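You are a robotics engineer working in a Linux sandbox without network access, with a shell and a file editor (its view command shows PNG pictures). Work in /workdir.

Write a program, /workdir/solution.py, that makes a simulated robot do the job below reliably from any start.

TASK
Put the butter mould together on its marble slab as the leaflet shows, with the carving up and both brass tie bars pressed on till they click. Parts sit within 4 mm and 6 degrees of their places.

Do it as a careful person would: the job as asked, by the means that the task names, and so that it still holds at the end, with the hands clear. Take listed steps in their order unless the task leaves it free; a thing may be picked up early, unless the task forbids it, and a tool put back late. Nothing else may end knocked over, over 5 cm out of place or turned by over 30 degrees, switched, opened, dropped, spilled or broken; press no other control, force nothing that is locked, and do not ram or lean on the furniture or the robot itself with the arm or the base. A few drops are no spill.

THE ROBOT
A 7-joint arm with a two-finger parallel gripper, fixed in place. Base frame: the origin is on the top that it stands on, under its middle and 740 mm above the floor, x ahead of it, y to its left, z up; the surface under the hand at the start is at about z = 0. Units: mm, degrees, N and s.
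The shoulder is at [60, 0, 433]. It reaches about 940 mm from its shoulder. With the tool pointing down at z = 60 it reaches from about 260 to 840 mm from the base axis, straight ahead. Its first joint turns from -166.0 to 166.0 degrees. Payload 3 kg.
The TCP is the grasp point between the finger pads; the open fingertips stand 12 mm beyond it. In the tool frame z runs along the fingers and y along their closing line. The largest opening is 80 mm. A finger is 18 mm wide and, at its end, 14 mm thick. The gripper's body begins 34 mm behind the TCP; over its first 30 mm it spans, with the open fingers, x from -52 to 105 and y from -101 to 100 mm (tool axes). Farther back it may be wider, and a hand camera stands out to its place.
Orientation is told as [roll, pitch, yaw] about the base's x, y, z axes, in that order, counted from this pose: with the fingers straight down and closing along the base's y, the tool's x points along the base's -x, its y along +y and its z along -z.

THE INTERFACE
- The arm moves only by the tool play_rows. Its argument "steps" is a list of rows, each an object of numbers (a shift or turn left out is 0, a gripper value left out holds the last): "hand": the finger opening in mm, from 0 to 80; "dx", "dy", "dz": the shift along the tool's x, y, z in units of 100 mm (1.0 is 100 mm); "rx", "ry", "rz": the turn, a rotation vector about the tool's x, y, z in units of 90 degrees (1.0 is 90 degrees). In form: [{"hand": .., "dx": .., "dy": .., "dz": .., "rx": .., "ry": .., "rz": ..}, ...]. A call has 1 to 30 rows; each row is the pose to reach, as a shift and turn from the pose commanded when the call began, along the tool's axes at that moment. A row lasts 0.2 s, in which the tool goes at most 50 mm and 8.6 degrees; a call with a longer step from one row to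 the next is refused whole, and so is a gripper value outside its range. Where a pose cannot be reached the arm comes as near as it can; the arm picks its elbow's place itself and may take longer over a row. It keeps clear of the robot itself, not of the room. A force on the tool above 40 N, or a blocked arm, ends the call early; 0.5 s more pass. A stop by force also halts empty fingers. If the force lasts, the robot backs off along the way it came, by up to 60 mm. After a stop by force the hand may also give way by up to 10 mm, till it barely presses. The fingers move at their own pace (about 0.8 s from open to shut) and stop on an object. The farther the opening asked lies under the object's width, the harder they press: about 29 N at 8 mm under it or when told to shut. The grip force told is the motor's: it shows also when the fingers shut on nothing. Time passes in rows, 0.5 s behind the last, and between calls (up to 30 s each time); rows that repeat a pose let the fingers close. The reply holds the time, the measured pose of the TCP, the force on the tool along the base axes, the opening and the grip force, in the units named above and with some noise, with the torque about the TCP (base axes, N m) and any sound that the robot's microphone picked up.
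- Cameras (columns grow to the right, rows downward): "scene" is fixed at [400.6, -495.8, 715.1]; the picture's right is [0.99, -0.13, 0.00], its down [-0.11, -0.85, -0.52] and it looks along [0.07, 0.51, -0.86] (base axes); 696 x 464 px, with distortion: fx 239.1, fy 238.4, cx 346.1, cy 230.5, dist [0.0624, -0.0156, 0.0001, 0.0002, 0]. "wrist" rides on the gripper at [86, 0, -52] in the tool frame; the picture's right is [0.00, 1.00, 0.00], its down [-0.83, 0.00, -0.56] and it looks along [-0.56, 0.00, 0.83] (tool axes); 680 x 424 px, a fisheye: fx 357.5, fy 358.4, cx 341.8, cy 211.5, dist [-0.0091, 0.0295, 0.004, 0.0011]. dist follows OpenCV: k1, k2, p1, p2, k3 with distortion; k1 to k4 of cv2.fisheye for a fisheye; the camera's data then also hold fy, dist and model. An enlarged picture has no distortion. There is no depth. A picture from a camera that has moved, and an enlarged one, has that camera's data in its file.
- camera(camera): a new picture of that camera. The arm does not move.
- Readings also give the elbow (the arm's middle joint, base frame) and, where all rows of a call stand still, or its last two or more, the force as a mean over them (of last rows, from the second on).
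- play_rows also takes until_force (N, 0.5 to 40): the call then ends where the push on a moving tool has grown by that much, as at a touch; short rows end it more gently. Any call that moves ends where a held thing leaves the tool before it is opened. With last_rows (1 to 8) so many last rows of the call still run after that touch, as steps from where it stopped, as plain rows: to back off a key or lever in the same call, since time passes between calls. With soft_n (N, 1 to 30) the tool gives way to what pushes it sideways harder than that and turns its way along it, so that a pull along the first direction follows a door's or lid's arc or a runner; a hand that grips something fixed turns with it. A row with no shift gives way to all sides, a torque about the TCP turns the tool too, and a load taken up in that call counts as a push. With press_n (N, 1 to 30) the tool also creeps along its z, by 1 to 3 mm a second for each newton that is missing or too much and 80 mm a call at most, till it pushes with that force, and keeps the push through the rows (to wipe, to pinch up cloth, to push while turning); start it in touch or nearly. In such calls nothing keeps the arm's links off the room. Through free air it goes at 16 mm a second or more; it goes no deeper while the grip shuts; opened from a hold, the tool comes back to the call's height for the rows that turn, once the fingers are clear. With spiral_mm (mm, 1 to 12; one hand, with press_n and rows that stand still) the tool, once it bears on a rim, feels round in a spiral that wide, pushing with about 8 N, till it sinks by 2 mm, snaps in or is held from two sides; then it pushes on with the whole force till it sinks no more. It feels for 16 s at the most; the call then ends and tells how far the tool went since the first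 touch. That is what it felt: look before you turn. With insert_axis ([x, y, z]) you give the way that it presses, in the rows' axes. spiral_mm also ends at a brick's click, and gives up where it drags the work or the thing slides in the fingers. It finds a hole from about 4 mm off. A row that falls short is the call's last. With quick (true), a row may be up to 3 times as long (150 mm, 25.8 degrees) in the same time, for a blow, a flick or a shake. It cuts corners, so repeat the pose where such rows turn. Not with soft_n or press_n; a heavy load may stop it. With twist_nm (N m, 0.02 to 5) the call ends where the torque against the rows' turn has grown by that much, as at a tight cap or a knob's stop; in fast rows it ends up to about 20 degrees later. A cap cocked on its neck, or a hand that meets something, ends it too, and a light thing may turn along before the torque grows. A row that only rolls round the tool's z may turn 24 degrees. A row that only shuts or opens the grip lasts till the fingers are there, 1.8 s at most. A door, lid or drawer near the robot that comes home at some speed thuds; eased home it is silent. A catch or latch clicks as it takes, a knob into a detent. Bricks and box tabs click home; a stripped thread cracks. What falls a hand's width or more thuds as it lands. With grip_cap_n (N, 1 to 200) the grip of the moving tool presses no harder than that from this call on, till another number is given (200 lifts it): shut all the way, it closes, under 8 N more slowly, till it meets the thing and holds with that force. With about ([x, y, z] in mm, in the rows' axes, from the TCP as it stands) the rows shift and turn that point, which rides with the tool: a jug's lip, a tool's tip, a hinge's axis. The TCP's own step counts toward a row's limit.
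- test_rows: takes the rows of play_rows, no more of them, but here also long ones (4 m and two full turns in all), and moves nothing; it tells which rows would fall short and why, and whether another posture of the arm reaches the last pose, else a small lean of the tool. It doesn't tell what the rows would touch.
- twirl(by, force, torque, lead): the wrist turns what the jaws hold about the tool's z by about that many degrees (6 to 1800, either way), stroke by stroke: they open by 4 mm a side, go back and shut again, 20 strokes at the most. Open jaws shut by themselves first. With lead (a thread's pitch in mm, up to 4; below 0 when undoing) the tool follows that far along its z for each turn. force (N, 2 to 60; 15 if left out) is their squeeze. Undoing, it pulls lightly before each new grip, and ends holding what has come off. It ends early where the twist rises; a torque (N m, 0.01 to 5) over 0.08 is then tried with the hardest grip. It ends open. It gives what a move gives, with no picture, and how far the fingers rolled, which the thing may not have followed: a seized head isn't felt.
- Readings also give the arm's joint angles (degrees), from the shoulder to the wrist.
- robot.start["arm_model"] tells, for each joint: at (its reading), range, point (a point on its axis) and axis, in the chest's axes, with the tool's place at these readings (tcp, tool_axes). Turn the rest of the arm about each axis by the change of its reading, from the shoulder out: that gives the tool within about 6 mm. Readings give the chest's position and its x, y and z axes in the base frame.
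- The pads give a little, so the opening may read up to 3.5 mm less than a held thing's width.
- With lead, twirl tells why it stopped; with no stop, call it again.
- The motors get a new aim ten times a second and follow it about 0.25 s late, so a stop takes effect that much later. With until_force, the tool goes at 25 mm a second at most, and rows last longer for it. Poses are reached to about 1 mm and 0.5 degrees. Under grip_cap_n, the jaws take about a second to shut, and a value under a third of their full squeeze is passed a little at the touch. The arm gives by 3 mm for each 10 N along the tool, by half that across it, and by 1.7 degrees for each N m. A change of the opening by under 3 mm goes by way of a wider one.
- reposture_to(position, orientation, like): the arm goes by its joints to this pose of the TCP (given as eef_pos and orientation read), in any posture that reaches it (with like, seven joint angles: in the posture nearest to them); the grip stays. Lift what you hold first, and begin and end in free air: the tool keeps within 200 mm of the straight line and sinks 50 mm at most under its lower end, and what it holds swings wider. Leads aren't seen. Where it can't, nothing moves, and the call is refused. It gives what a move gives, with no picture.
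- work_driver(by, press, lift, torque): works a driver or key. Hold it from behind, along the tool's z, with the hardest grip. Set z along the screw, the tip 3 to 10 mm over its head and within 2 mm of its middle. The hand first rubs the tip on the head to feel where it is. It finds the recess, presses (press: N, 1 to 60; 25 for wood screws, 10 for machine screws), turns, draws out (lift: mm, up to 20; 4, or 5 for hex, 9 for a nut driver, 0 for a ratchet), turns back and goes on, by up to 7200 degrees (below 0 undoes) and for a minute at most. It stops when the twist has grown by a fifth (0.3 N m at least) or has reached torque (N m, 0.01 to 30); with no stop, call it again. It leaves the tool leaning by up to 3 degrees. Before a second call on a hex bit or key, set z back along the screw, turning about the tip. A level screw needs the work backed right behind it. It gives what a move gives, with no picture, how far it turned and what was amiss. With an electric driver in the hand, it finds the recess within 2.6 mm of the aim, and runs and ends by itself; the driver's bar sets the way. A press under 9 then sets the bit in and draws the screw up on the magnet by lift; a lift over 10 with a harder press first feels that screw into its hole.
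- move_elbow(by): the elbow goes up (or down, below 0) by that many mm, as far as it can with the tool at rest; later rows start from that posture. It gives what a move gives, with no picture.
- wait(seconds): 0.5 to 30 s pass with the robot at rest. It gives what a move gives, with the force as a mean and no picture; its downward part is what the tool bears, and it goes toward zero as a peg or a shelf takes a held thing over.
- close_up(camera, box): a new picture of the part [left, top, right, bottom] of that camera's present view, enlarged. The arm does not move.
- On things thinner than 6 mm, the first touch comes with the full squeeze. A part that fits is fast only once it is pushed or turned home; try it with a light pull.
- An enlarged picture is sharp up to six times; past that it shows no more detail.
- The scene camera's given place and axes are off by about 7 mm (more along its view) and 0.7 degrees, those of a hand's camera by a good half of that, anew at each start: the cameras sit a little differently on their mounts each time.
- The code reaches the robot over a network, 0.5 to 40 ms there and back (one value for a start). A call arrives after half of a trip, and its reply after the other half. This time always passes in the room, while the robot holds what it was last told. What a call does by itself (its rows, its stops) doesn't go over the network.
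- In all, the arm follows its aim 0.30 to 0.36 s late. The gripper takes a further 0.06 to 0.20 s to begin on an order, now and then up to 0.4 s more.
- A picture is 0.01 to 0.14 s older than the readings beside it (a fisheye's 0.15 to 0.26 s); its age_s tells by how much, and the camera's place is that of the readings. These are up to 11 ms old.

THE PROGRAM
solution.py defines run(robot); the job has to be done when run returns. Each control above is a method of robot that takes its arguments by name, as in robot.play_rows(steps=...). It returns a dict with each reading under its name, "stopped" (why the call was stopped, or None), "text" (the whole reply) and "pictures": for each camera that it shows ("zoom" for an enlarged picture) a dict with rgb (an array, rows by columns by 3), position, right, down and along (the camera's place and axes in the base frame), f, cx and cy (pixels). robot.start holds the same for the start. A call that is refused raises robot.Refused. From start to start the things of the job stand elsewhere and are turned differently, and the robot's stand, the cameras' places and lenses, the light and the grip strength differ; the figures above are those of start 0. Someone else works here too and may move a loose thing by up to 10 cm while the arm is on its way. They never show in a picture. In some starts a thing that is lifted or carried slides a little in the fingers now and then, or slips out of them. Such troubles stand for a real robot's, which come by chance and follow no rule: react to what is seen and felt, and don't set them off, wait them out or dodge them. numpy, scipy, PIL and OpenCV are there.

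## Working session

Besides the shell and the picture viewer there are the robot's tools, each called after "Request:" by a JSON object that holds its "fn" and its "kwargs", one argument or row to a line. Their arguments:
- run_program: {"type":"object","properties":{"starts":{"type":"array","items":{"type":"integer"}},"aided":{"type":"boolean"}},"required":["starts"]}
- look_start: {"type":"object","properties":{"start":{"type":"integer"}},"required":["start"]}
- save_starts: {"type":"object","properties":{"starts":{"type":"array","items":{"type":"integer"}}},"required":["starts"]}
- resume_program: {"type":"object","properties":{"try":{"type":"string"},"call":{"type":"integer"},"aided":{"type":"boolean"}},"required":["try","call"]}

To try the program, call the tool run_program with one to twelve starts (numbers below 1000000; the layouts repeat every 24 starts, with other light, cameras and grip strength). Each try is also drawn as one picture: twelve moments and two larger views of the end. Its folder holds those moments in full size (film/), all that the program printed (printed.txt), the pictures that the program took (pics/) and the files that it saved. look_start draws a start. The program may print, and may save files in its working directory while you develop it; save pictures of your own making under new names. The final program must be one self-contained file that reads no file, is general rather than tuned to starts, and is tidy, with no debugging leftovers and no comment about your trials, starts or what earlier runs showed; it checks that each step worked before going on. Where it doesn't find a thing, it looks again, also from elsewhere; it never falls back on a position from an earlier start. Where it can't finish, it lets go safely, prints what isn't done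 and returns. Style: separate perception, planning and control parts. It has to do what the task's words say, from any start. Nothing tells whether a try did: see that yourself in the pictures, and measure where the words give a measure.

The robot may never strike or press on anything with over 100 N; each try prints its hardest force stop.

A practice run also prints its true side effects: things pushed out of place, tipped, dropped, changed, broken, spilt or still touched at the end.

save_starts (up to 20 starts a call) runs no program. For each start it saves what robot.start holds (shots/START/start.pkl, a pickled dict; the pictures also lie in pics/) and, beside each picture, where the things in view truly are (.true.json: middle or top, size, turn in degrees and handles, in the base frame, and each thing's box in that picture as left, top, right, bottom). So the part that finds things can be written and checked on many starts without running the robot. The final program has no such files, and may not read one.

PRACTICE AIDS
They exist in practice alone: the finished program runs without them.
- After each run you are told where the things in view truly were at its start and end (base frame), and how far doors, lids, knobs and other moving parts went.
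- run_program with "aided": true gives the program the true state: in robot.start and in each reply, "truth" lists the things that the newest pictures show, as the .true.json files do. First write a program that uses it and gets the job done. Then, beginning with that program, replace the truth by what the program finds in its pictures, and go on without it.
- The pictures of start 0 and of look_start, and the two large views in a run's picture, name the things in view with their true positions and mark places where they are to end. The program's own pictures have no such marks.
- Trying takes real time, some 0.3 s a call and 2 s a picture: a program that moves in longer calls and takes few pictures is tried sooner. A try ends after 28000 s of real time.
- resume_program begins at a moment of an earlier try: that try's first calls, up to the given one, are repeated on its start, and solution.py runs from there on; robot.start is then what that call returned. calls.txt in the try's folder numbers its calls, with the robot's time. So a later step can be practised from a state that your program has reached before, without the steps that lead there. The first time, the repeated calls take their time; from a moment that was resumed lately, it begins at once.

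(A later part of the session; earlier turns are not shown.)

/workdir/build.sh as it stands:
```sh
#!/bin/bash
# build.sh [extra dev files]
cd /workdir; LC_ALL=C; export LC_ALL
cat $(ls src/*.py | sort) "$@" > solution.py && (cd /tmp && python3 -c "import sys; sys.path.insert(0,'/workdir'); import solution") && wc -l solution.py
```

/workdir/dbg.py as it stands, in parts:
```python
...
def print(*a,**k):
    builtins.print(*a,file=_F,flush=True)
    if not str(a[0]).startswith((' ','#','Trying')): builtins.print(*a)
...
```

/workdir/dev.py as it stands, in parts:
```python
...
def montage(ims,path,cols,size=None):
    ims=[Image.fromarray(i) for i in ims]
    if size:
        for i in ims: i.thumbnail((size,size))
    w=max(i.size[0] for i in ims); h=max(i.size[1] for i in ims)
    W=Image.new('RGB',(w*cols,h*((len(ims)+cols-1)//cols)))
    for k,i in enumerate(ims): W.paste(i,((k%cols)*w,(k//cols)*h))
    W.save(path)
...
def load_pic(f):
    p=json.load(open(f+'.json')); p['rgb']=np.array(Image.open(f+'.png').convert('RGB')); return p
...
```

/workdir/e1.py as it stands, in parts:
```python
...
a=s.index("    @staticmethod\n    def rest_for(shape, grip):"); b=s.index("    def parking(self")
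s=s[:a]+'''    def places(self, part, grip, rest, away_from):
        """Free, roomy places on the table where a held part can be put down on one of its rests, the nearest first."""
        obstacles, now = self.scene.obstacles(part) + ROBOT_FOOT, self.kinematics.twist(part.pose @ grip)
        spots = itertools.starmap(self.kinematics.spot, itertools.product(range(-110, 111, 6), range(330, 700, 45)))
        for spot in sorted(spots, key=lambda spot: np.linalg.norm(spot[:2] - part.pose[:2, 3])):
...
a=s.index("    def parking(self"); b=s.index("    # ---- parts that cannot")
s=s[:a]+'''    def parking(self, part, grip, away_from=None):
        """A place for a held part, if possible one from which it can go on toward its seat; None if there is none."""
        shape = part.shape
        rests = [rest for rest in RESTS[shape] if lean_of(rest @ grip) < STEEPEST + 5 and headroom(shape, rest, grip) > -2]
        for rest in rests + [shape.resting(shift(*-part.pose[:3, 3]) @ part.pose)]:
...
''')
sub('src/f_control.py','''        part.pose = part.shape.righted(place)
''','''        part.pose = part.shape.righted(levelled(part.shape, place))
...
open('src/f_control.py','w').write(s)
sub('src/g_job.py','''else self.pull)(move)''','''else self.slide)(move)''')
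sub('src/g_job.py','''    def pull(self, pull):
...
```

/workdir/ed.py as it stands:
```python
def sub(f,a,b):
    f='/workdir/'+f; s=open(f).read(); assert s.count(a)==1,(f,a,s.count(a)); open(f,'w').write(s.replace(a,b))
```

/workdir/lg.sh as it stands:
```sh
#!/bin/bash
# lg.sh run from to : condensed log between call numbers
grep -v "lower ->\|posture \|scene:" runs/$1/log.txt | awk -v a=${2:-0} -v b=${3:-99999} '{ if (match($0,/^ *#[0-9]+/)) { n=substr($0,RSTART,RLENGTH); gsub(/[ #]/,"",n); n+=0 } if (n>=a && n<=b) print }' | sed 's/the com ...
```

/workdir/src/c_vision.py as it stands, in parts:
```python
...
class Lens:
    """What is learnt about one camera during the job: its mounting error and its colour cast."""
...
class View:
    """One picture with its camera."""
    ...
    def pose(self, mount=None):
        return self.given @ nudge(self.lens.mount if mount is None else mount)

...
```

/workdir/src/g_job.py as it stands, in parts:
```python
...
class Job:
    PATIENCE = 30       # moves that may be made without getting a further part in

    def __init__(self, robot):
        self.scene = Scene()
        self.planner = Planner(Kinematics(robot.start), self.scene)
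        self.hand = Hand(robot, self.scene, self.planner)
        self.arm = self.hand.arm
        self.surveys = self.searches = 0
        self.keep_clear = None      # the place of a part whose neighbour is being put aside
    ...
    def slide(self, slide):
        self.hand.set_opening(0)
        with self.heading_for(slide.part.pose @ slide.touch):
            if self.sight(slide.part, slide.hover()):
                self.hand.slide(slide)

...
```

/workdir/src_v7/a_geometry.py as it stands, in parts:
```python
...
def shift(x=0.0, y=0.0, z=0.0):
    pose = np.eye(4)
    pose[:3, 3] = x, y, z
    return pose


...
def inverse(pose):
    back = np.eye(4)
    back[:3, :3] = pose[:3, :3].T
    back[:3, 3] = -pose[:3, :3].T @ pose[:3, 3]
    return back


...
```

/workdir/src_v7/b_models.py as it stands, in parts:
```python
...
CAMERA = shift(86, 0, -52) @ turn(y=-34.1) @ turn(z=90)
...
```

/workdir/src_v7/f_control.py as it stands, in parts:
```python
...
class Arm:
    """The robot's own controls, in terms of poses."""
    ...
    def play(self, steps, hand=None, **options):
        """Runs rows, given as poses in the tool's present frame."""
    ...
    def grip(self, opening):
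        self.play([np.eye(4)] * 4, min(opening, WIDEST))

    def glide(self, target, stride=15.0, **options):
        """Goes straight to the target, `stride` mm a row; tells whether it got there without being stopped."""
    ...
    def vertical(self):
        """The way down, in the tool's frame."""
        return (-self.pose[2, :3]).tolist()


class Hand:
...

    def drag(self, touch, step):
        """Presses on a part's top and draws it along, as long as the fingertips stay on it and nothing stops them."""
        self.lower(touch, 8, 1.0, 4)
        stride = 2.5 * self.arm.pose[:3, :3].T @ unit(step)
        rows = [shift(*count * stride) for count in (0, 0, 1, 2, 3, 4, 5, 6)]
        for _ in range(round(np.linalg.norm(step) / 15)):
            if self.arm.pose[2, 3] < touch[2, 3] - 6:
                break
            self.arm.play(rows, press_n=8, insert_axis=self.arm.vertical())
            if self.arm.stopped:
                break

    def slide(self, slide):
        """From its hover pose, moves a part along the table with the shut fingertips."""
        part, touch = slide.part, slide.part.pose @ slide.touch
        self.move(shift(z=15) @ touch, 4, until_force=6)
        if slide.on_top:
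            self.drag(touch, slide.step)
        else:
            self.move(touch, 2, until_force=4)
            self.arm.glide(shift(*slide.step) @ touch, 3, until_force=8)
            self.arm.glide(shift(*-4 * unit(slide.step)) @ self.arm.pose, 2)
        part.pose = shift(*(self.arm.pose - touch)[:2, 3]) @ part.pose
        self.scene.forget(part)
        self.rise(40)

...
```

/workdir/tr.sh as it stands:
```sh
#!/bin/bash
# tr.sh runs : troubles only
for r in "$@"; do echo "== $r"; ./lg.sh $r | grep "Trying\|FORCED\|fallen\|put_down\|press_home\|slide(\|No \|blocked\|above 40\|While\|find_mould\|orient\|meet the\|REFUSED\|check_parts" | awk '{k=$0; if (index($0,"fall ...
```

```bash
cd /workdir && cat > solution.py <<'E'
def run(robot):
    print(robot.start["text"][:900])
E
python - <<'E'
from dev import *
p=load_pic('runs/043_start241/pics/102_wrist'); v=View(p,Lens()); T=v.given@inverse(CAMERA); print(T)
montage([load_pic('runs/043_start241/pics/%s_wrist'%n)['rgb'] for n in ('102','119')],'v/a.png',2)
E
```

```text
Traceback (most recent call last):
  File "<stdin>", line 2, in <module>
  File "/workdir/dev.py", line 63, in load_pic
    p=json.load(open(f+'.json')); p['rgb']=np.array(Image.open(f+'.png').convert('RGB')); return p
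                ~~~~^^^^^^^^^^^
FileNotFoundError: [Errno 2] No such file or directory: 'runs/043_start241/pics/102_wrist.json'
```

Request:
{"fn": "resume_program", "kwargs": {
  "try": "043_start241",
  "call": 109
}}

```text
start 241: the program ran to its end; ended at 213 s after 0 calls; force stops 1, the hardest at 40 N; side effects: bm plate is still touched; picture: runs/047_start241/film.png
truly, at the start (base frame, mm): marble slab middle [249.0, 252.0, 43.0], turned -145.0 degrees; carved plate middle [216.0, 39.0, 8.0], turned -68.0 degrees; grooved side board middle [223.0, 685.0, 26.0], turned 0.0 degrees; dark end board middle [266.0, 463.0, 32.0], turned -87.0 degrees; grooved side board middle [464.0, 646.0, 26.0], turned 64.0 degrees; dark end board middle [268.0, 419.0, 32.0], turned -87.0 degrees; butter press middle [321.0, 38.0, 37.0], turned -100.0 degrees; brass tie bar middle [491.0, -26.0, 8.0], turned -62.0 degrees; brass tie bar middle [368.0, -87.0, 8.0], turned -145.0 degrees; board stand middle [265.0, 491.0, 9.0], turned -87.0 degrees
truly, at the end (base frame, mm): marble slab middle [249.0, 252.0, 43.0], turned -145.0 degrees; carved plate middle [257.0, 40.0, 8.0], turned -68.0 degrees; grooved side board middle [223.0, 685.0, 26.0], turned 0.0 degrees; dark end board middle [266.0, 463.0, 32.0], turned -87.0 degrees; grooved side board middle [464.0, 646.0, 26.0], turned 64.0 degrees; dark end board middle [268.0, 419.0, 32.0], turned -87.0 degrees; brass tie bar middle [491.0, -26.0, 8.0], turned -62.0 degrees; brass tie bar middle [368.0, -87.0, 8.0], turned -145.0 degrees; butter mould leaflet middle [537.0, 278.0, 133.0], turned -99.0 degrees
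t: 213.2
eef_pos: [261.5, 39.4, 31.1]
orientation: [0.2, -20.1, 171.6]
wrist_force: [-0.2, 0.7, 0.1]
ft_torque: [0.03, 0.0, -0.02]
opening: 0.7
gripper_force: 0.1
joint angles: [2.6, 35.9, 12.0, 163.2, 37.8, 0.4, -196.0]
elbow: [311.1, 24.5, 640.1]
joints allow a turn about the tool's z of: [340.0, -90.0]
chest position: [-0.0, 0.1, 433.1]
chest axes: [[1.0, 0.0, -0.0001], [0.0, 1.0, 0.0], [0.0001, 0.0, 1.0]]
stops so far: 1, the hardest at 40 N
stopped in row 6: the force on the tool passed its limit at 40 N (the readings are from after the stop); the commanded pose is now the measured one
```

View /workdir/v/a.png

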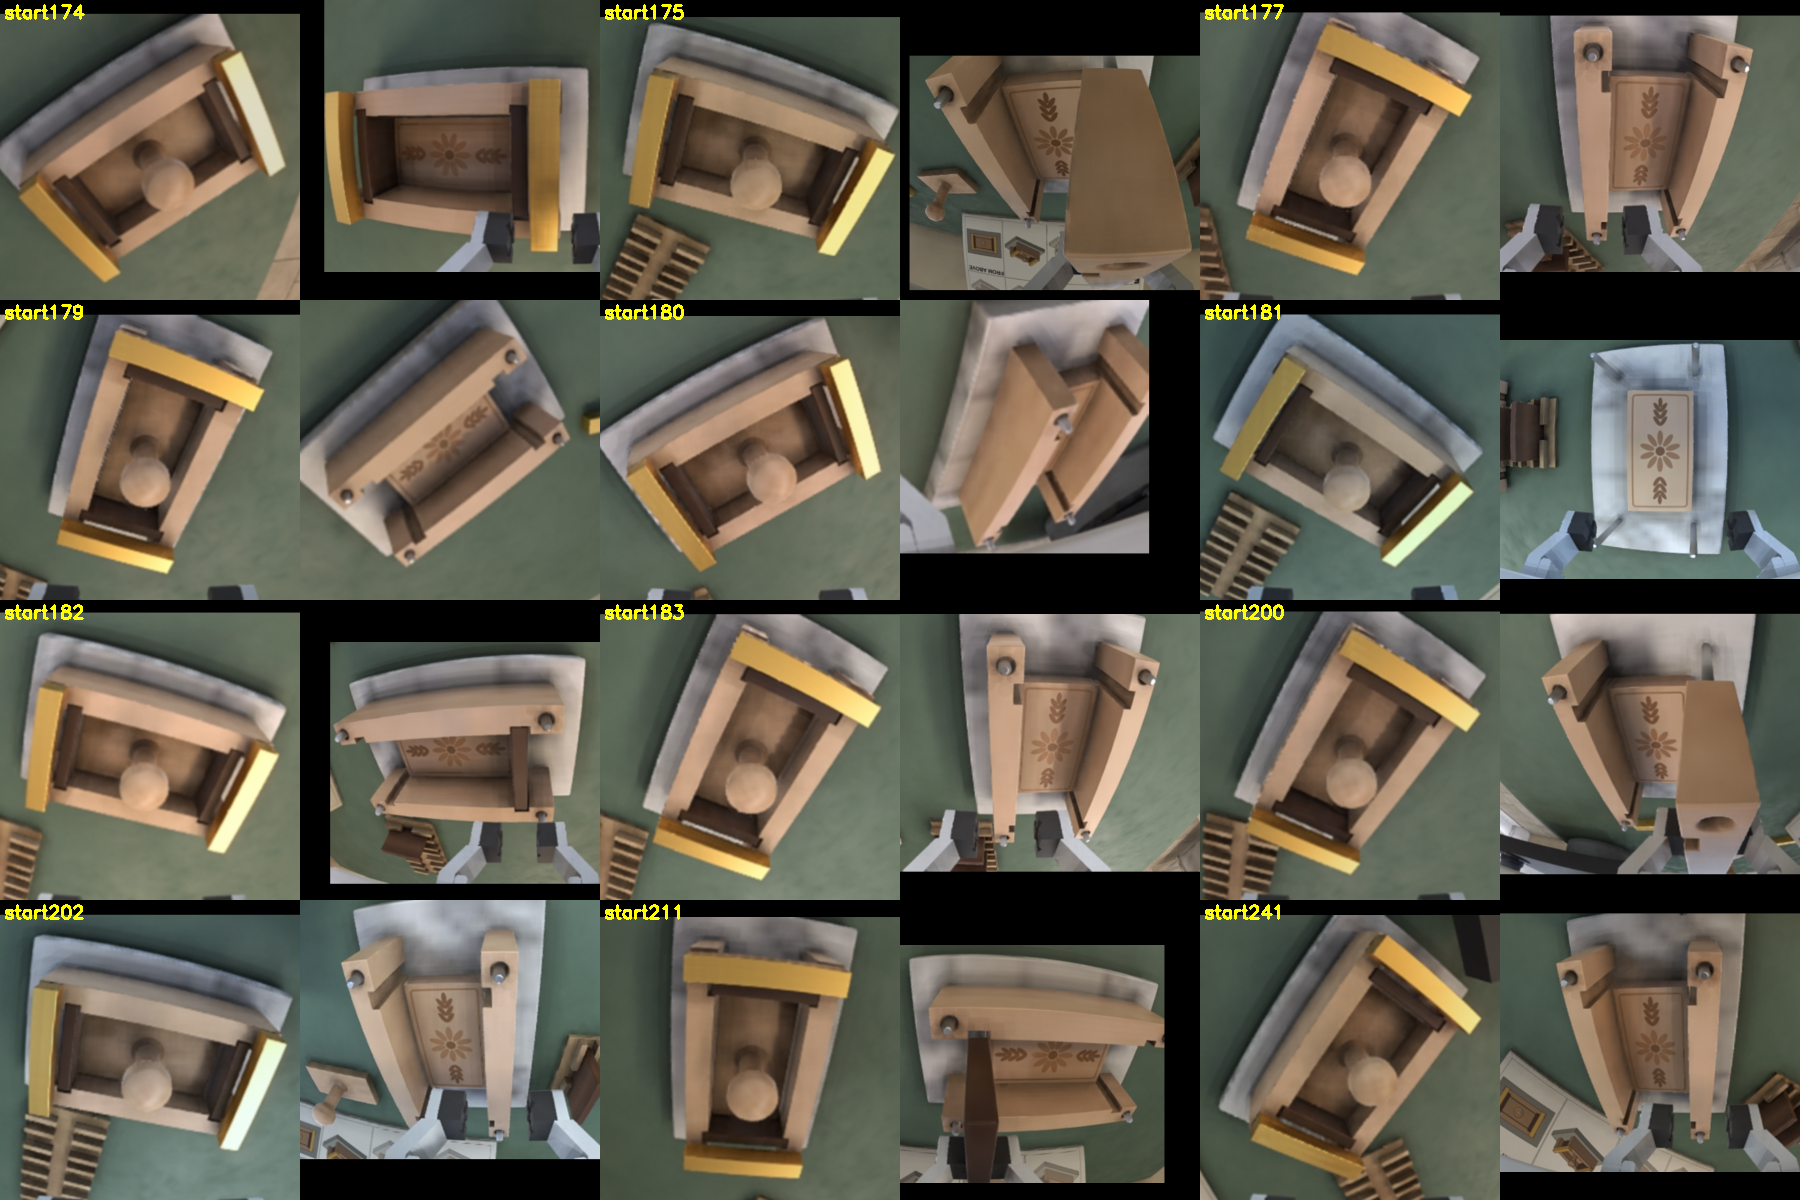

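```bash
cd /workdir && cat > t_drag.py <<'E'

def run(robot):
    arm=Arm(robot); rd=arm.read
    def read(r):
        rd(r); print(r['t'],r['eef_pos'],r['wrist_force'],r['opening'],r['joint angles'],r.get('stopped'))
    arm.read=read; read(robot.start)
    stride = 2.5 * arm.pose[:3, :3].T @ np.array([1.,0,0])
    rows = [shift(*count * stride) for count in (0, 0, 1, 2, 3, 4, 5, 6)]
    for _ in range(7):
        arm.play(rows, press_n=8, insert_axis=arm.vertical())
        if arm.stopped: break
E
./build.sh t_drag.py
```

```text
2724 solution.py
```

Request:
{"fn": "resume_program", "kwargs": {
  "try": "043_start241",
  "call": 105
}}

```text
start 241: the program ran to its end; ended at 212 s after 3 calls; force stops 1, the hardest at 40 N; side effects: none; picture: runs/048_start241/film.png
truly, at the start (base frame, mm): marble slab middle [249.0, 252.0, 43.0], turned -145.0 degrees; carved plate middle [216.0, 39.0, 8.0], turned -68.0 degrees; grooved side board middle [223.0, 685.0, 26.0], turned 0.0 degrees; dark end board middle [266.0, 463.0, 32.0], turned -87.0 degrees; grooved side board middle [464.0, 646.0, 26.0], turned 64.0 degrees; dark end board middle [268.0, 419.0, 32.0], turned -87.0 degrees; butter press middle [321.0, 38.0, 37.0], turned -100.0 degrees; brass tie bar middle [491.0, -26.0, 8.0], turned -62.0 degrees; brass tie bar middle [368.0, -87.0, 8.0], turned -145.0 degrees; board stand middle [265.0, 491.0, 9.0], turned -87.0 degrees
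truly, at the end (base frame, mm): marble slab middle [249.0, 252.0, 43.0], turned -145.0 degrees; carved plate middle [252.0, 37.0, 8.0], turned -67.0 degrees; grooved side board middle [223.0, 685.0, 26.0], turned 0.0 degrees; dark end board middle [266.0, 463.0, 32.0], turned -87.0 degrees; grooved side board middle [464.0, 646.0, 26.0], turned 64.0 degrees; dark end board middle [268.0, 419.0, 32.0], turned -87.0 degrees; brass tie bar middle [491.0, -26.0, 8.0], turned -62.0 degrees; brass tie bar middle [368.0, -87.0, 8.0], turned -145.0 degrees; butter mould leaflet middle [537.0, 278.0, 133.0], turned -99.0 degrees
204.7 [212.7, 39.3, 30.8] [0.5, 0.4, 1.0] 0.0 [-6.5, 40.7, 20.7, 168.6, 39.7, -10.5, -197.9] stopped in row 5: the force on the tool changed by as much as was asked; the commanded pose now lies on the row's line, as far along as the tool got
207.0 [225.8, 38.6, 30.5] [-4.0, -1.5, 8.1] 0.0 [-3.9, 39.0, 18.3, 167.2, 39.5, -7.0, -197.7] None
209.2 [241.4, 39.3, 30.3] [-1.9, 0.9, 4.3] 0.0 [-0.9, 37.4, 15.5, 165.4, 39.1, -3.6, -197.1] None
211.5 [255.9, 39.3, 30.7] [-0.6, 0.7, 0.0] 2.9 [1.5, 36.3, 13.0, 163.8, 38.3, -0.7, -196.5] stopped in row 8: the force on the tool passed its limit at 40 N (the readings are from after the stop); the commanded pose is now the measured one
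```

```bash
cd /workdir && cat > t_drag.py <<'E'

def run(robot):
    arm=Arm(robot); home=arm.pose
    for opening in (0,5,0,5):
        arm.glide(shift(z=8)@arm.pose,3); arm.grip(opening); arm.glide(shift(z=-14)@arm.pose,1,until_force=4)
        stops=[]; way=1
        for k in range(24):
            x=arm.pose[0,3]; way=1 if x<240 else -1 if x>290 else way
            stride = 2.5 * arm.pose[:3, :3].T @ np.array([way,0,0])
            rows = [shift(*count * stride) for count in (0, 0, 1, 2, 3, 4, 5, 6)]
            arm.play(rows, opening, press_n=8, insert_axis=arm.vertical())
            if arm.stopped: stops.append((k,round(arm.pose[0,3]),arm.opening,arm.stopped[11:66][-6:]))
            if arm.pose[2,3]<24: print('off the plate',opening,k,stops); return
        print(opening,stops)
E
./build.sh t_drag.py
```

```text
2727 solution.py
```

Request:
{"fn": "resume_program", "kwargs": {
  "try": "043_start241",
  "call": 105
}}

```text
start 241: the program ran to its end; ended at 443 s after 108 calls; force stops 4, the hardest at 40 N; side effects: bm plate is still touched; picture: runs/049_start241/film.png
truly, at the start (base frame, mm): marble slab middle [249.0, 252.0, 43.0], turned -145.0 degrees; carved plate middle [216.0, 39.0, 8.0], turned -68.0 degrees; grooved side board middle [223.0, 685.0, 26.0], turned 0.0 degrees; dark end board middle [266.0, 463.0, 32.0], turned -87.0 degrees; grooved side board middle [464.0, 646.0, 26.0], turned 64.0 degrees; dark end board middle [268.0, 419.0, 32.0], turned -87.0 degrees; butter press middle [321.0, 38.0, 37.0], turned -100.0 degrees; brass tie bar middle [491.0, -26.0, 8.0], turned -62.0 degrees; brass tie bar middle [368.0, -87.0, 8.0], turned -145.0 degrees; board stand middle [265.0, 491.0, 9.0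], turned -87.0 degrees
truly, at the end (base frame, mm): marble slab middle [249.0, 252.0, 43.0], turned -145.0 degrees; carved plate middle [228.0, 38.0, 8.0], turned -69.0 degrees; grooved side board middle [223.0, 685.0, 26.0], turned 0.0 degrees; dark end board middle [266.0, 463.0, 32.0], turned -87.0 degrees; grooved side board middle [464.0, 646.0, 26.0], turned 64.0 degrees; dark end board middle [268.0, 419.0, 32.0], turned -87.0 degrees; brass tie bar middle [491.0, -26.0, 8.0], turned -62.0 degrees; brass tie bar middle [368.0, -87.0, 8.0], turned -145.0 degrees; butter mould leaflet middle [537.0, 278.0, 133.0], turned -99.0 degrees
0 [(1, 232, 2.0, '40 N (')]
5 [(2, 304, 3.9, '40 N (')]
0 [(18, 263, 0.0, '40 N (')]
5 [(14, 235, 4.0, '40 N (')]
```

```bash
cd /workdir && sed -i 's/for opening in (0,5,0,5)/for opening in (0,0,0,0)/; s/press_n=8/press_n=4/' t_drag.py && sed -i 's/print(opening,stops)$/print(opening,stops,arm.pose[:3,3])/' t_drag.py && ./build.sh t_drag.py
```

```text
2727 solution.py
```

Request:
{"fn": "resume_program", "kwargs": {
  "try": "043_start241",
  "call": 105
}}

```text
start 241: the program ran to its end; ended at 443 s after 108 calls; force stops 1, the hardest at 40 N; side effects: bm plate is still touched; picture: runs/050_start241/film.png
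truly, at the start (base frame, mm): marble slab middle [249.0, 252.0, 43.0], turned -145.0 degrees; carved plate middle [216.0, 39.0, 8.0], turned -68.0 degrees; grooved side board middle [223.0, 685.0, 26.0], turned 0.0 degrees; dark end board middle [266.0, 463.0, 32.0], turned -87.0 degrees; grooved side board middle [464.0, 646.0, 26.0], turned 64.0 degrees; dark end board middle [268.0, 419.0, 32.0], turned -87.0 degrees; butter press middle [321.0, 38.0, 37.0], turned -100.0 degrees; brass tie bar middle [491.0, -26.0, 8.0], turned -62.0 degrees; brass tie bar middle [368.0, -87.0, 8.0], turned -145.0 degrees; board stand middle [265.0, 491.0, 9.0], turned -87.0 degrees
truly, at the end (base frame, mm): marble slab middle [249.0, 252.0, 43.0], turned -145.0 degrees; carved plate middle [254.0, 41.0, 8.0], turned -68.0 degrees; grooved side board middle [223.0, 685.0, 26.0], turned 0.0 degrees; dark end board middle [266.0, 463.0, 32.0], turned -87.0 degrees; grooved side board middle [464.0, 646.0, 26.0], turned 64.0 degrees; dark end board middle [268.0, 419.0, 32.0], turned -87.0 degrees; brass tie bar middle [491.0, -26.0, 8.0], turned -62.0 degrees; brass tie bar middle [368.0, -87.0, 8.0], turned -145.0 degrees; butter mould leaflet middle [537.0, 278.0, 133.0], turned -99.0 degrees
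0 [(5, 291, 0.0, '40 N (')] [262.1  39.4  30.4]
0 [] [230.6  39.5  30.4]
0 [] [288.6  39.5  30.4]
0 [] [260.4  39.1  30.6]
```

```bash
cd /workdir && python - <<'E'
from ed import sub
sub('src/f_control.py','def drag(self, touch, step):','def drag(self, touch, step, force):')
sub('src/f_control.py','self.arm.play(rows, press_n=8, insert_axis','self.arm.play(rows, press_n=force, insert_axis')
sub('src/f_control.py','self.drag(touch, slide.step)','self.drag(touch, slide.step, 8 if part.shape.material == "brass" else 4.5)')
sub('src/g_job.py','PATIENCE = 30 ','PATIENCE = 40 ')
E
./build.sh dbg.py
```

```text
2836 solution.py
```

Request:
{"fn": "run_program", "kwargs": {
  "starts": [246,250,252,254,259,260,261,264,265,268,272,277]
}}

```text
start 246: the program ran to its end; ended at 676 s after 410 calls; force stops 0; side effects: none; picture: runs/051_start246/film.png
truly, at the start (base frame, mm): marble slab middle [347.0, -46.0, 43.0], turned -51.0 degrees; carved plate middle [371.0, -286.0, 8.0], turned -179.0 degrees; grooved side board middle [834.0, -289.0, 26.0], turned 145.0 degrees; dark end board middle [587.0, -270.0, 32.0], turned 158.0 degrees; grooved side board middle [790.0, -123.0, 26.0], turned -17.0 degrees; dark end board middle [547.0, -254.0, 32.0], turned 158.0 degrees; butter press middle [181.0, -265.0, 37.0], turned 148.0 degrees; brass tie bar middle [32.0, -175.0, 8.0], turned 164.0 degrees; brass tie bar middle [58.0, -345.0, 8.0], turned -133.0 degrees; board stand middle [613.0, -281.0, 9.0], turned 158.0 degrees; butter mould leaflet middle [366.0, -504.0, 133.0], turned 174.0 degrees
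truly, at the end (base frame, mm): marble slab middle [347.0, -46.0, 43.0], turned -51.0 degrees; grooved side board middle [316.0, -71.0, 50.0], turned -51.0 degrees; dark end board middle [384.0, -94.0, 50.0], turned 129.0 degrees; grooved side board middle [377.0, -22.0, 50.0], turned 129.0 degrees; dark end board middle [309.0, 0.0, 50.0], turned 129.0 degrees; butter press middle [346.0, -46.0, 77.0], turned 129.0 degrees; brass tie bar middle [300.0, 12.0, 84.0], turned -51.0 degrees; brass tie bar middle [394.0, -105.0, 84.0], turned -51.0 degrees; board stand middle [613.0, -281.0, 9.0], turned 158.0 degrees
The butter mould is put together.
END calls 410 t 676.5 cpu 44

start 250: the program ran to its end; ended at 774 s after 452 calls; force stops 0; side effects: none; picture: runs/051_start250/film.png
truly, at the start (base frame, mm): marble slab middle [224.0, 322.0, 43.0], turned -170.0 degrees; carved plate middle [195.0, 87.0, 8.0], turned -72.0 degrees; grooved side board middle [373.0, 370.0, 26.0], turned -90.0 degrees; dark end board middle [263.0, 502.0, 32.0], turned -85.0 degrees; grooved side board middle [221.0, 702.0, 26.0], turned 157.0 degrees; dark end board middle [267.0, 458.0, 32.0], turned -85.0 degrees; butter press middle [362.0, 158.0, 37.0], turned -86.0 degrees; brass tie bar middle [324.0, 15.0, 8.0], turned 75.0 degrees; brass tie bar middle [269.0, -121.0, 8.0], turned -46.0 degrees; board stand middle [260.0, 530.0, 9.0], turned -85.0 degrees
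truly, at the end (base frame, mm): marble slab middle [224.0, 321.0, 43.0], turned -170.0 degrees; carved plate middle [225.0, 321.0, 32.0], turned 10.0 degrees; grooved side board middle [218.0, 359.0, 50.0], turned -170.0 degrees; dark end board middle [165.0, 309.0, 50.0], turned -170.0 degrees; grooved side board middle [231.0, 282.0, 50.0], turned 10.0 degrees; dark end board middle [284.0, 331.0, 50.0], turned -170.0 degrees; butter press middle [226.0, 322.0, 77.0], turned 11.0 degrees; brass tie bar middle [150.0, 307.0, 84.0], turned 10.0 degrees; brass tie bar middle [298.0, 334.0, 84.0], turned 10.0 degrees; board stand middle [260.0, 529.0, 9.0], turned -85.0 degrees; butter mould leaflet middle [556.0, 192.0, 133.0], turned -88.0 degrees
The butter mould is put together.
END calls 452 t 774.3 cpu 75

start 252: the program ran to its end; ended at 614 s after 402 calls; force stops 0; side effects: none; picture: runs/051_start252/film.png
truly, at the start (base frame, mm): marble slab middle [349.0, 98.0, 43.0], turned 152.0 degrees; carved plate middle [247.0, -73.0, 8.0], turned -116.0 degrees; grooved side board middle [815.0, 296.0, 26.0], turned 126.0 degrees; dark end board middle [596.0, 188.0, 32.0], turned -127.0 degrees; grooved side board middle [625.0, 226.0, 32.0], turned 143.0 degrees; dark end board middle [570.0, 152.0, 32.0], turned -127.0 degrees; butter press middle [335.0, -149.0, 37.0], turned -134.0 degrees; brass tie bar middle [308.0, -265.0, 8.0], turned 47.0 degrees; brass tie bar middle [179.0, -201.0, 8.0], turned -131.0 degrees; butter mould leaflet middle [687.0, -105.0, 133.0], turned -124.0 degrees; board stand middle [613.0, 210.0, 9.0], turned -127.0 degrees
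truly, at the end (base frame, mm): marble slab middle [348.0, 98.0, 43.0], turned 152.0 degrees; carved plate middle [348.0, 97.0, 32.0], turned 152.0 degrees; grooved side board middle [366.0, 132.0, 50.0], turned 152.0 degrees; dark end board middle [294.0, 125.0, 50.0], turned 152.0 degrees; grooved side board middle [329.0, 63.0, 50.0], turned -28.0 degrees; dark end board middle [400.0, 68.0, 50.0], turned 152.0 degrees; butter press middle [349.0, 97.0, 77.0], turned -28.0 degrees; brass tie bar middle [282.0, 133.0, 84.0], turned 152.0 degrees; brass tie bar middle [414.0, 62.0, 84.0], turned 151.0 degrees; board stand middle [613.0, 209.0, 9.0], turned -127.0 degrees; butter mould leaflet middle [687.0, -105.0, 133.0], turned -124.0 degrees
The butter mould is put together.
END calls 402 t 613.6 cpu 30

start 254: the program ran to its end; ended at 893 s after 529 calls; force stops 0; side effects: none; picture: runs/051_start254/film.png
truly, at the start (base frame, mm): marble slab middle [416.0, -126.0, 43.0], turned -76.0 degrees; carved plate middle [196.0, -47.0, 8.0], turned 179.0 degrees; grooved side board middle [755.0, -196.0, 32.0], turned 97.0 degrees; dark end board middle [656.0, -209.0, 32.0], turned -173.0 degrees; grooved side board middle [851.0, -155.0, 26.0], turned 93.0 degrees; dark end board middle [612.0, -215.0, 32.0], turned -173.0 degrees; butter press middle [146.0, -241.0, 37.0], turned -139.0 degrees; brass tie bar middle [275.0, -285.0, 8.0], turned 80.0 degrees; brass tie bar middle [31.0, -247.0, 8.0], turned -7.0 degrees; butter mould leaflet middle [387.0, -443.0, 133.0], turned 175.0 degrees
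truly, at the end (base frame, mm): marble slab middle [416.0, -126.0, 43.0], turned -76.0 degrees; grooved side board middle [377.0, -135.0, 50.0], turned -76.0 degrees; dark end board middle [401.0, -68.0, 50.0], turned 103.0 degrees; grooved side board middle [454.0, -117.0, 50.0], turned 104.0 degrees; dark end board middle [430.0, -185.0, 50.0], turned 103.0 degrees; butter press middle [414.0, -127.0, 77.0], turned -76.0 degrees; brass tie bar middle [433.0, -199.0, 84.0], turned 104.0 degrees; brass tie bar middle [398.0, -53.0, 84.0], turned 103.0 degrees; butter mould leaflet middle [387.0, -443.0, 133.0], turned 175.0 degrees; board stand middle [686.0, -205.0, 9.0], turned -173.0 degrees
The butter mould is put together.
END calls 529 t 892.6 cpu 59

start 259: the program ran to its end; ended at 779 s after 438 calls; force stops 1, the hardest at 40 N; side effects: none; picture: runs/051_start259/film.png
truly, at the start (base frame, mm): marble slab middle [419.0, 53.0, 43.0], turned -128.0 degrees; carved plate middle [205.0, -8.0, 8.0], turned -124.0 degrees; grooved side board middle [287.0, 186.0, 26.0], turned -121.0 degrees; dark end board middle [563.0, 308.0, 32.0], turned -159.0 degrees; grooved side board middle [608.0, 326.0, 32.0], turned 111.0 degrees; dark end board middle [522.0, 292.0, 32.0], turned -159.0 degrees; butter press middle [318.0, -144.0, 37.0], turned -109.0 degrees; brass tie bar middle [154.0, -364.0, 8.0], turned 70.0 degrees; brass tie bar middle [48.0, -205.0, 8.0], turned -51.0 degrees; board stand middle [589.0, 318.0, 9.0], turned -159.0 degrees
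truly, at the end (base frame, mm): marble slab middle [419.0, 53.0, 43.0], turned -128.0 degrees; carved plate middle [419.0, 53.0, 32.0], turned -128.0 degrees; grooved side board middle [388.0, 76.0, 50.0], turned -128.0 degrees; dark end board middle [456.0, 99.0, 50.0], turned -127.0 degrees; grooved side board middle [450.0, 28.0, 50.0], turned 52.0 degrees; dark end board middle [382.0, 6.0, 50.0], turned 52.0 degrees; butter press middle [420.0, 53.0, 77.0], turned 52.0 degrees; brass tie bar middle [373.0, -6.0, 84.0], turned 52.0 degrees; brass tie bar middle [465.0, 112.0, 84.0], turned -128.0 degrees; butter mould leaflet middle [593.0, -193.0, 133.0], turned -131.0 degrees; board stand middle [589.0, 318.0, 9.0], turned -158.0 degrees
The butter mould is put together.
END calls 438 t 778.9 cpu 73

start 260: the program ran to its end; ended at 1714 s after 1010 calls; force stops 2, the hardest at 41 N; side effects: none; picture: runs/051_start260/film.png
truly, at the start (base frame, mm): marble slab middle [310.0, 43.0, 43.0], turned 135.0 degrees; carved plate middle [206.0, -138.0, 8.0], turned -97.0 degrees; grooved side board middle [448.0, 297.0, 32.0], turned 171.0 degrees; dark end board middle [432.0, 198.0, 32.0], turned -99.0 degrees; grooved side board middle [740.0, 228.0, 26.0], turned -6.0 degrees; dark end board middle [425.0, 155.0, 32.0], turned -99.0 degrees; butter press middle [83.0, -416.0, 37.0], turned -108.0 degrees; brass tie bar middle [241.0, -339.0, 8.0], turned -113.0 degrees; brass tie bar middle [100.0, -218.0, 8.0], turned -152.0 degrees; butter mould leaflet middle [502.0, -219.0, 133.0], turned -125.0 degrees; board stand middle [437.0, 226.0, 9.0], turned -99.0 degrees
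truly, at the end (base frame, mm): marble slab middle [310.0, 42.0, 43.0], turned 134.0 degrees; carved plate middle [310.0, 42.0, 32.0], turned -46.0 degrees; grooved side board middle [281.0, 15.0, 50.0], turned -46.0 degrees; dark end board middle [267.0, 84.0, 50.0], turned 134.0 degrees; grooved side board middle [338.0, 69.0, 50.0], turned 134.0 degrees; dark end board middle [351.0, -1.0, 50.0], turned -46.0 degrees; butter press middle [309.0, 42.0, 77.0], turned 135.0 degrees; brass tie bar middle [362.0, -11.0, 84.0], turned -46.0 degrees; brass tie bar middle [257.0, 96.0, 84.0], turned -46.0 degrees; board stand middle [437.0, 226.0, 9.0], turned -99.0 degrees; butter mould leaflet middle [502.0, -219.0, 133.0], turned -125.0 degrees
The butter mould is put together.
END calls 1010 t 1713.5 cpu 124

start 261: the program ran to its end; ended at 800 s after 474 calls; force stops 0; side effects: none; picture: runs/051_start261/film.png
truly, at the start (base frame, mm): marble slab middle [202.0, 417.0, 43.0], turned -165.0 degrees; carved plate middle [222.0, 241.0, 8.0], turned -102.0 degrees; grooved side board middle [238.0, 819.0, 32.0], turned -160.0 degrees; dark end board middle [272.0, 725.0, 32.0], turned -70.0 degrees; grooved side board middle [269.0, 601.0, 26.0], turned 167.0 degrees; dark end board middle [287.0, 684.0, 32.0], turned -70.0 degrees; butter press middle [327.0, 225.0, 37.0], turned 89.0 degrees; brass tie bar middle [182.0, 116.0, 8.0], turned 117.0 degrees; brass tie bar middle [298.0, -23.0, 8.0], turned 52.0 degrees
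truly, at the end (base frame, mm): marble slab middle [202.0, 418.0, 43.0], turned -165.0 degrees; carved plate middle [202.0, 417.0, 32.0], turned 16.0 degrees; grooved side board middle [192.0, 455.0, 50.0], turned -165.0 degrees; dark end board middle [145.0, 401.0, 50.0], turned -164.0 degrees; grooved side board middle [213.0, 380.0, 50.0], turned 15.0 degrees; dark end board middle [260.0, 432.0, 50.0], turned -164.0 degrees; butter press middle [203.0, 418.0, 77.0], turned -164.0 degrees; brass tie bar middle [275.0, 438.0, 84.0], turned 15.0 degrees; brass tie bar middle [130.0, 398.0, 84.0], turned -165.0 degrees; butter mould leaflet middle [509.0, 446.0, 133.0], turned -94.0 degrees; board stand middle [263.0, 752.0, 9.0], turned -70.0 degrees
The butter mould is put together.
END calls 474 t 800.0 cpu 42

start 264: the program ran to its end; ended at 703 s after 444 calls; force stops 0; side effects: none; picture: runs/051_start264/film.png
truly, at the start (base frame, mm): marble slab middle [324.0, 112.0, 43.0], turned 135.0 degrees; carved plate middle [229.0, -33.0, 8.0], turned -141.0 degrees; grooved side board middle [574.0, 355.0, 32.0], turned 138.0 degrees; dark end board middle [507.0, 280.0, 32.0], turned -132.0 degrees; grooved side board middle [539.0, 316.0, 32.0], turned 138.0 degrees; dark end board middle [478.0, 247.0, 32.0], turned -132.0 degrees; butter press middle [386.0, -247.0, 37.0], turned 66.0 degrees; brass tie bar middle [180.0, -217.0, 8.0], turned -162.0 degrees; brass tie bar middle [108.0, -327.0, 8.0], turned 56.0 degrees; butter mould leaflet middle [627.0, -67.0, 133.0], turned -127.0 degrees; board stand middle [526.0, 301.0, 9.0], turned -132.0 degrees
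truly, at the end (base frame, mm): marble slab middle [323.0, 112.0, 43.0], turned 135.0 degrees; carved plate middle [324.0, 112.0, 32.0], turned -45.0 degrees; grooved side board middle [350.0, 140.0, 50.0], turned 135.0 degrees; dark end board middle [280.0, 153.0, 50.0], turned 136.0 degrees; grooved side board middle [295.0, 84.0, 50.0], turned -45.0 degrees; dark end board middle [365.0, 69.0, 50.0], turned 136.0 degrees; butter press middle [323.0, 111.0, 77.0], turned 136.0 degrees; brass tie bar middle [377.0, 59.0, 84.0], turned 136.0 degrees; brass tie bar middle [270.0, 165.0, 84.0], turned 136.0 degrees; board stand middle [527.0, 303.0, 9.0], turned -132.0 degrees; butter mould leaflet middle [627.0, -67.0, 133.0], turned -127.0 degrees
The butter mould is put together.
END calls 444 t 702.6 cpu 32

start 265: the program ran to its end; ended at 1205 s after 701 calls; force stops 0; side effects: none; picture: runs/051_start265/film.png
truly, at the start (base frame, mm): marble slab middle [249.0, 252.0, 43.0], turned -145.0 degrees; carved plate middle [216.0, 39.0, 8.0], turned -68.0 degrees; grooved side board middle [223.0, 685.0, 26.0], turned 0.0 degrees; dark end board middle [266.0, 463.0, 32.0], turned -87.0 degrees; grooved side board middle [464.0, 646.0, 26.0], turned 64.0 degrees; dark end board middle [268.0, 419.0, 32.0], turned -87.0 degrees; butter press middle [321.0, 38.0, 37.0], turned -100.0 degrees; brass tie bar middle [491.0, -26.0, 8.0], turned -62.0 degrees; brass tie bar middle [368.0, -87.0, 8.0], turned -145.0 degrees; butter mould leaflet middle [537.0, 278.0, 133.0], turned -99.0 degrees; board stand middle [265.0, 491.0, 9.0], turned -87.0 degrees
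truly, at the end (base frame, mm): marble slab middle [249.0, 252.0, 43.0], turned -145.0 degrees; carved plate middle [250.0, 253.0, 32.0], turned 35.0 degrees; grooved side board middle [227.0, 285.0, 50.0], turned -144.0 degrees; dark end board middle [299.0, 287.0, 50.0], turned -145.0 degrees; grooved side board middle [272.0, 220.0, 50.0], turned 35.0 degrees; dark end board middle [202.0, 217.0, 50.0], turned 35.0 degrees; butter press middle [251.0, 252.0, 77.0], turned 35.0 degrees; brass tie bar middle [188.0, 209.0, 84.0], turned -145.0 degrees; brass tie bar middle [311.0, 296.0, 84.0], turned 35.0 degrees; butter mould leaflet middle [537.0, 278.0, 133.0], turned -99.0 degrees; board stand middle [264.0, 492.0, 9.0], turned -87.0 degrees
The butter mould is put together.
END calls 701 t 1205.2 cpu 103

start 268: the program ran to its end; ended at 762 s after 485 calls; force stops 1, the hardest at 40 N; side effects: none; picture: runs/051_start268/film.png
truly, at the start (base frame, mm): marble slab middle [347.0, 88.0, 43.0], turned -67.0 degrees; carved plate middle [245.0, -92.0, 8.0], turned -42.0 degrees; grooved side board middle [594.0, 296.0, 32.0], turned 170.0 degrees; dark end board middle [577.0, 198.0, 32.0], turned -100.0 degrees; grooved side board middle [585.0, 245.0, 32.0], turned 170.0 degrees; dark end board middle [569.0, 154.0, 32.0], turned -100.0 degrees; butter press middle [216.0, -226.0, 37.0], turned 176.0 degrees; brass tie bar middle [306.0, -394.0, 8.0], turned -139.0 degrees; brass tie bar middle [19.0, -229.0, 8.0], turned -131.0 degrees; board stand middle [582.0, 225.0, 9.0], turned -100.0 degrees; butter mould leaflet middle [616.0, -110.0, 133.0], turned -141.0 degrees
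truly, at the end (base frame, mm): marble slab middle [346.0, 87.0, 43.0], turned -67.0 degrees; carved plate middle [346.0, 87.0, 32.0], turned 113.0 degrees; grooved side board middle [382.0, 102.0, 50.0], turned 113.0 degrees; dark end board middle [369.0, 31.0, 50.0], turned -67.0 degrees; grooved side board middle [310.0, 72.0, 50.0], turned -67.0 degrees; dark end board middle [322.0, 142.0, 50.0], turned -67.0 degrees; butter press middle [347.0, 86.0, 77.0], turned -67.0 degrees; brass tie bar middle [316.0, 156.0, 84.0], turned -66.0 degrees; brass tie bar middle [376.0, 19.0, 84.0], turned -67.0 degrees; board stand middle [581.0, 220.0, 9.0], turned -101.0 degrees; butter mould leaflet middle [616.0, -110.0, 133.0], turned -141.0 degrees
The butter mould is put together.
END calls 485 t 761.6 cpu 43

start 272: the program ran to its end; ended at 596 s after 384 calls; force stops 0; side effects: none; picture: runs/051_start272/film.png
truly, at the start (base frame, mm): marble slab middle [230.0, 491.0, 43.0], turned -89.0 degrees; carved plate middle [379.0, 367.0, 8.0], turned -95.0 degrees; grooved side board middle [237.0, 805.0, 32.0], turned -167.0 degrees; dark end board middle [260.0, 708.0, 32.0], turned -77.0 degrees; grooved side board middle [374.0, 596.0, 26.0], turned -105.0 degrees; dark end board middle [270.0, 665.0, 32.0], turned -77.0 degrees; butter press middle [349.0, 70.0, 37.0], turned -122.0 degrees; brass tie bar middle [461.0, 166.0, 8.0], turned 98.0 degrees; brass tie bar middle [204.0, 264.0, 8.0], turned 104.0 degrees
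truly, at the end (base frame, mm): marble slab middle [231.0, 490.0, 43.0], turned -89.0 degrees; carved plate middle [231.0, 490.0, 32.0], turned -89.0 degrees; grooved side board middle [270.0, 491.0, 50.0], turned 91.0 degrees; dark end board middle [232.0, 430.0, 50.0], turned -89.0 degrees; grooved side board middle [192.0, 490.0, 50.0], turned -89.0 degrees; dark end board middle [231.0, 551.0, 50.0], turned 91.0 degrees; butter press middle [231.0, 490.0, 77.0], turned -89.0 degrees; brass tie bar middle [229.0, 565.0, 84.0], turned -89.0 degrees; brass tie bar middle [232.0, 415.0, 84.0], turned 91.0 degrees; butter mould leaflet middle [542.0, 551.0, 133.0], turned -105.0 degrees; board stand middle [253.0, 736.0, 9.0], turned -77.0 degrees
The butter mould is put together.
END calls 384 t 595.6 cpu 30

start 277: the program ran to its end; ended at 1064 s after 594 calls; force stops 0; side effects: none; picture: runs/051_start277/film.png
truly, at the start (base frame, mm): marble slab middle [493.0, 222.0, 43.0], turned 131.0 degrees; carved plate middle [358.0, 100.0, 8.0], turned -115.0 degrees; grooved side board middle [736.0, 402.0, 32.0], turned 131.0 degrees; dark end board middle [660.0, 337.0, 32.0], turned -139.0 degrees; grooved side board middle [696.0, 368.0, 32.0], turned 131.0 degrees; dark end board middle [627.0, 308.0, 32.0], turned -139.0 degrees; butter press middle [420.0, -38.0, 37.0], turned 47.0 degrees; brass tie bar middle [251.0, -137.0, 8.0], turned -34.0 degrees; brass tie bar middle [352.0, -144.0, 8.0], turned -22.0 degrees; butter mould leaflet middle [668.0, -30.0, 133.0], turned -128.0 degrees; board stand middle [681.0, 355.0, 9.0], turned -139.0 degrees
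truly, at the end (base frame, mm): marble slab middle [493.0, 222.0, 43.0], turned 131.0 degrees; carved plate middle [493.0, 222.0, 32.0], turned -49.0 degrees; grooved side board middle [523.0, 247.0, 50.0], turned 131.0 degrees; dark end board middle [453.0, 267.0, 50.0], turned 130.0 degrees; grooved side board middle [463.0, 196.0, 50.0], turned -49.0 degrees; dark end board middle [532.0, 176.0, 50.0], turned 130.0 degrees; butter press middle [494.0, 221.0, 77.0], turned 131.0 degrees; brass tie bar middle [542.0, 165.0, 84.0], turned 131.0 degrees; brass tie bar middle [444.0, 279.0, 84.0], turned -50.0 degrees; butter mould leaflet middle [668.0, -30.0, 133.0], turned -128.0 degrees; board stand middle [679.0, 353.0, 9.0], turned -140.0 degrees
The butter mould is put together.
END calls 594 t 1064.0 cpu 74
```

```bash
cd /workdir && N=60 W=190 ./tr.sh 051_start260; N=14 ./tr.sh 051_start246 051_start250 051_start254 051_start259 051_start261 051_start264 051_start265 051_start268 051_start277 | grep -v orient; grep -h "passed its limit" runs/051_*/log.txt | cut -c1-200
```

```text
== 051_start260
 orient ['0.275', '0.000'] up [ 0. 0. 100.]
Trying again: the end board slipped out of the fingers
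 fallen end board -> [398.2 81. 19.7] att 2 up [ 42. -90. 8.] true None
Trying again: the hand was held up on its way
#316 t526 put_down(P([526.6 151.4 18.9] 63))
#365 t624 put_down(P([550.1 166.6 34. ] 90))
#401 t700 put_down(P([550.1 140.6 52. ] 30))
#449 t780 press_home(end board)
 #565 REFUSED reposture_to it found no way there; nothing moved
#578 t982 put_down(P([263.1 260. 0. ] 0))
 #621 play_rows pos [309.3, 41.5, 161.2] op 30.2: (row 4: the arm would meet the robot's body; short by 3.0 mm and 0.0 degrees)
 #626 play_rows pos [309.3, 41.5, 161.2] op 30.2: , 2, 3 (row 1: the arm would meet the robot's body; short by 0.0 mm and 0.0 degrees)
Trying again: the butter press did not go in
 #652 play_rows pos [309.3, 41.9, 161.9] op 30.2: (row 4: the arm would meet the robot's body; short by 3.0 mm and 0.0 degrees)
 #655 play_rows pos [309.7, 41.1, 160.9] op 30.2: (row 3: the arm would meet the robot's body; short by 4.0 mm and 0.0 degrees)
 #657 play_rows pos [309.7, 41.1, 160.9] op 30.2: , 2, 3 (row 1: the arm would meet the robot's body; short by 0.0 mm and 0.0 degrees)
Trying again: the butter press did not go in
 #717 play_rows pos [309.4, 41.2, 161.8] op 30.2: (row 5: the arm would meet the robot's body; short by 3.0 mm and 0.0 degrees)
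 #718 play_rows pos [309.4, 41.1, 161.8] op 30.2: (row 4: the arm would meet the robot's body; short by 3.0 mm and 0.0 degrees)
 #723 play_rows pos [309.4, 41.1, 161.8] op 30.2: , 2, 3 (row 1: the arm would meet the robot's body; short by 0.0 mm and 0.0 degrees)
Trying again: the butter press did not go in
 #748 play_rows pos [309.1, 40.9, 162.6] op 30.2: (row 3: the arm would meet the robot's body; short by 4.0 mm and 0.0 degrees)
 #749 play_rows pos [310.6, 40.7, 161.5] op 30.2: (row 4: the arm would meet the robot's body; short by 4.0 mm and 0.0 degrees)
 #751 play_rows pos [310.5, 40.6, 161.2] op 30.2: (row 3: the arm would meet the robot's body; short by 4.0 mm and 0.0 degrees)
 #753 play_rows pos [310.5, 40.6, 161.2] op 30.2: , 2, 3 (row 1: the arm would meet the robot's body; short by 0.0 mm and 0.0 degrees)
Trying again: the fingers missed the butter press
Trying again: the butter press slipped out of the fingers
 #880 play_rows pos [310.2, 42.3, 159.7] op 30.5: (row 6: the arm would meet the robot's body; short by 3.0 mm and 0.0 degrees)
 #886 play_rows pos [310.1, 42.3, 158.6] op 30.5: , 2, 3 (row 1: the arm would meet the robot's body; short by 0.0 mm and 0.0 degrees)
 #887 play_rows pos [310.1, 42.3, 158.6] op 30.5: (row 3: the arm would meet the robot's body; short by 4.0 mm and 0.0 degrees)
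 #888 play_rows pos [310.0, 42.3, 158.6] op 30.5: (row 3: the arm would meet the robot's body; short by 5.0 mm and 0.0 degrees)
 #916 play_rows pos [308.4, 41.7, 160.3] op 30.5: (row 4: the arm would meet the robot's body; short by 3.0 mm and 0.0 degrees)
 #922 play_rows pos [308.4, 41.7, 160.3] op 30.5: , 2, 3 (row 1: the arm would meet the robot's body; short by 0.0 mm and 0.0 degrees)
#934 t1586 put_down(P([263.1 260. 0. ] -150))
== 051_start246
Trying again: the side board slipped out of the fingers
 fallen side board -> [677.1 -88.9 26. ] att 0 up [ -0. -0. 100.] true None
== 051_start250
#88 t156 put_down(P([ 370.2 -112.9 0. ] 90))
#94 t169 slide(Slide(carved plate at [195.3 86. ] by [106.9 -54.5]))
 fallen carved plate -> [295.9 35.2 8. ] att 2 up [ 0. 0. -100.] true None
== 051_start254
#84 t133 put_down(P([377.2 91. 0. ] -150))
Trying again: the end board slipped out of the fingers
 fallen end board -> [ 563.7 -109.9 5. ] att 2 up [ -0. 100. 0.] true None
#296 t495 put_down(P([622.6 -54.7 34. ] 60))
#324 t546 put_down(P([614.7 -19.3 0. ] -30))
#409 t678 slide(Slide(tie bar at [ 274.2 -283.7] by [ 9.3 59.3]))
== 051_start259
#84 t152 put_down(P([ 301.1 -287.2 0. ] 90))
#91 t166 slide(Slide(carved plate at [204.6 -9.7] by [ 66.5 -99.9]))
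 fallen carved plate -> [ 268.7 -103.7 8. ] att 2 up [ -0. -0. -100.] true None
== 051_start261
#82 t135 put_down(P([377.2 91. 0. ] 30))
Trying again: the side board did not go in
#269 t454 press_home(end board)
Trying again: the hand was held up on its way
 fallen butter press -> [291.8 170.2 5.9] att 0 up [ -0. 0. 100.] true None
#358 t612 put_down(P([463.7 115.8 0. ] -120))
#413 t696 press_home(tie bar)
== 051_start264
#417 t645 press_home(side board)
== 051_start265
#86 t154 put_down(P([ 319.9 -203.3 0. ] 60))
#93 t168 slide(Slide(carved plate at [214.8 39.3] by [90. -0.2]))
 fallen carved plate -> [275.7 39.1 8. ] att 2 up [ 0. 0. -100.] true None
Trying again: the end board did not go in
#365 t634 put_down(P([105.8 326.7 0. ] 60))
Trying again: the end board did not go in
 #485 REFUSED reposture_to it found no way there; nothing moved
Trying again: the fingers missed the butter press
#691 t1183 press_home(end board)
== 051_start268
Trying again: the tie bar slipped out of the fingers
 fallen tie bar -> [ 303.5 -393.8 8. ] att 2 up [ 0. 100. 0.] true None
#473 t736 press_home(butter press)
== 051_start277
Trying again: the tie bar slipped out of the fingers
 fallen tie bar -> [ 233.3 -106.3 8. ] att 2 up [ -0. -100. 0.] true None
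Trying again: the fingers missed the tie bar
Trying again: the tie bar did not go in
Trying again: the tie bar did not go in
#393 t698 put_down(P([384.7 57.4 0. ] -150))
Trying again: the tie bar slipped out of the fingers
#481 t880 put_down(P([255.9 264.1 48. ] -30))
#505 t925 put_down(P([234.6 280. 0. ] -120))
   #340 play_rows pos [373.6, -6.6, 92.7] op 15.7: stopped in row 6: the force on the tool passed its limit at 40 N (the readings are from after the stop); the commanded pose is now the measured one
   #534 play_rows pos [266.4, 104.9, 93.9] op 16.0: stopped in row 5: the force on the tool passed its limit at 40 N (the readings are from after the stop); the commanded pose is now the measured one
   #536 play_rows pos [266.2, 104.9, 93.5] op 16.0: stopped in row 7: the force on the tool passed its limit at 41 N (the readings are from after the stop); the commanded pose is now the measured one
   #372 play_rows pos [317.8, 157.2, 91.4] op 15.8: the tool went since the first touch: [-0.1, -0.3, -1.5] | stopped in row 3: the force on the tool passed its limit at 40 N (the readings are from af
```

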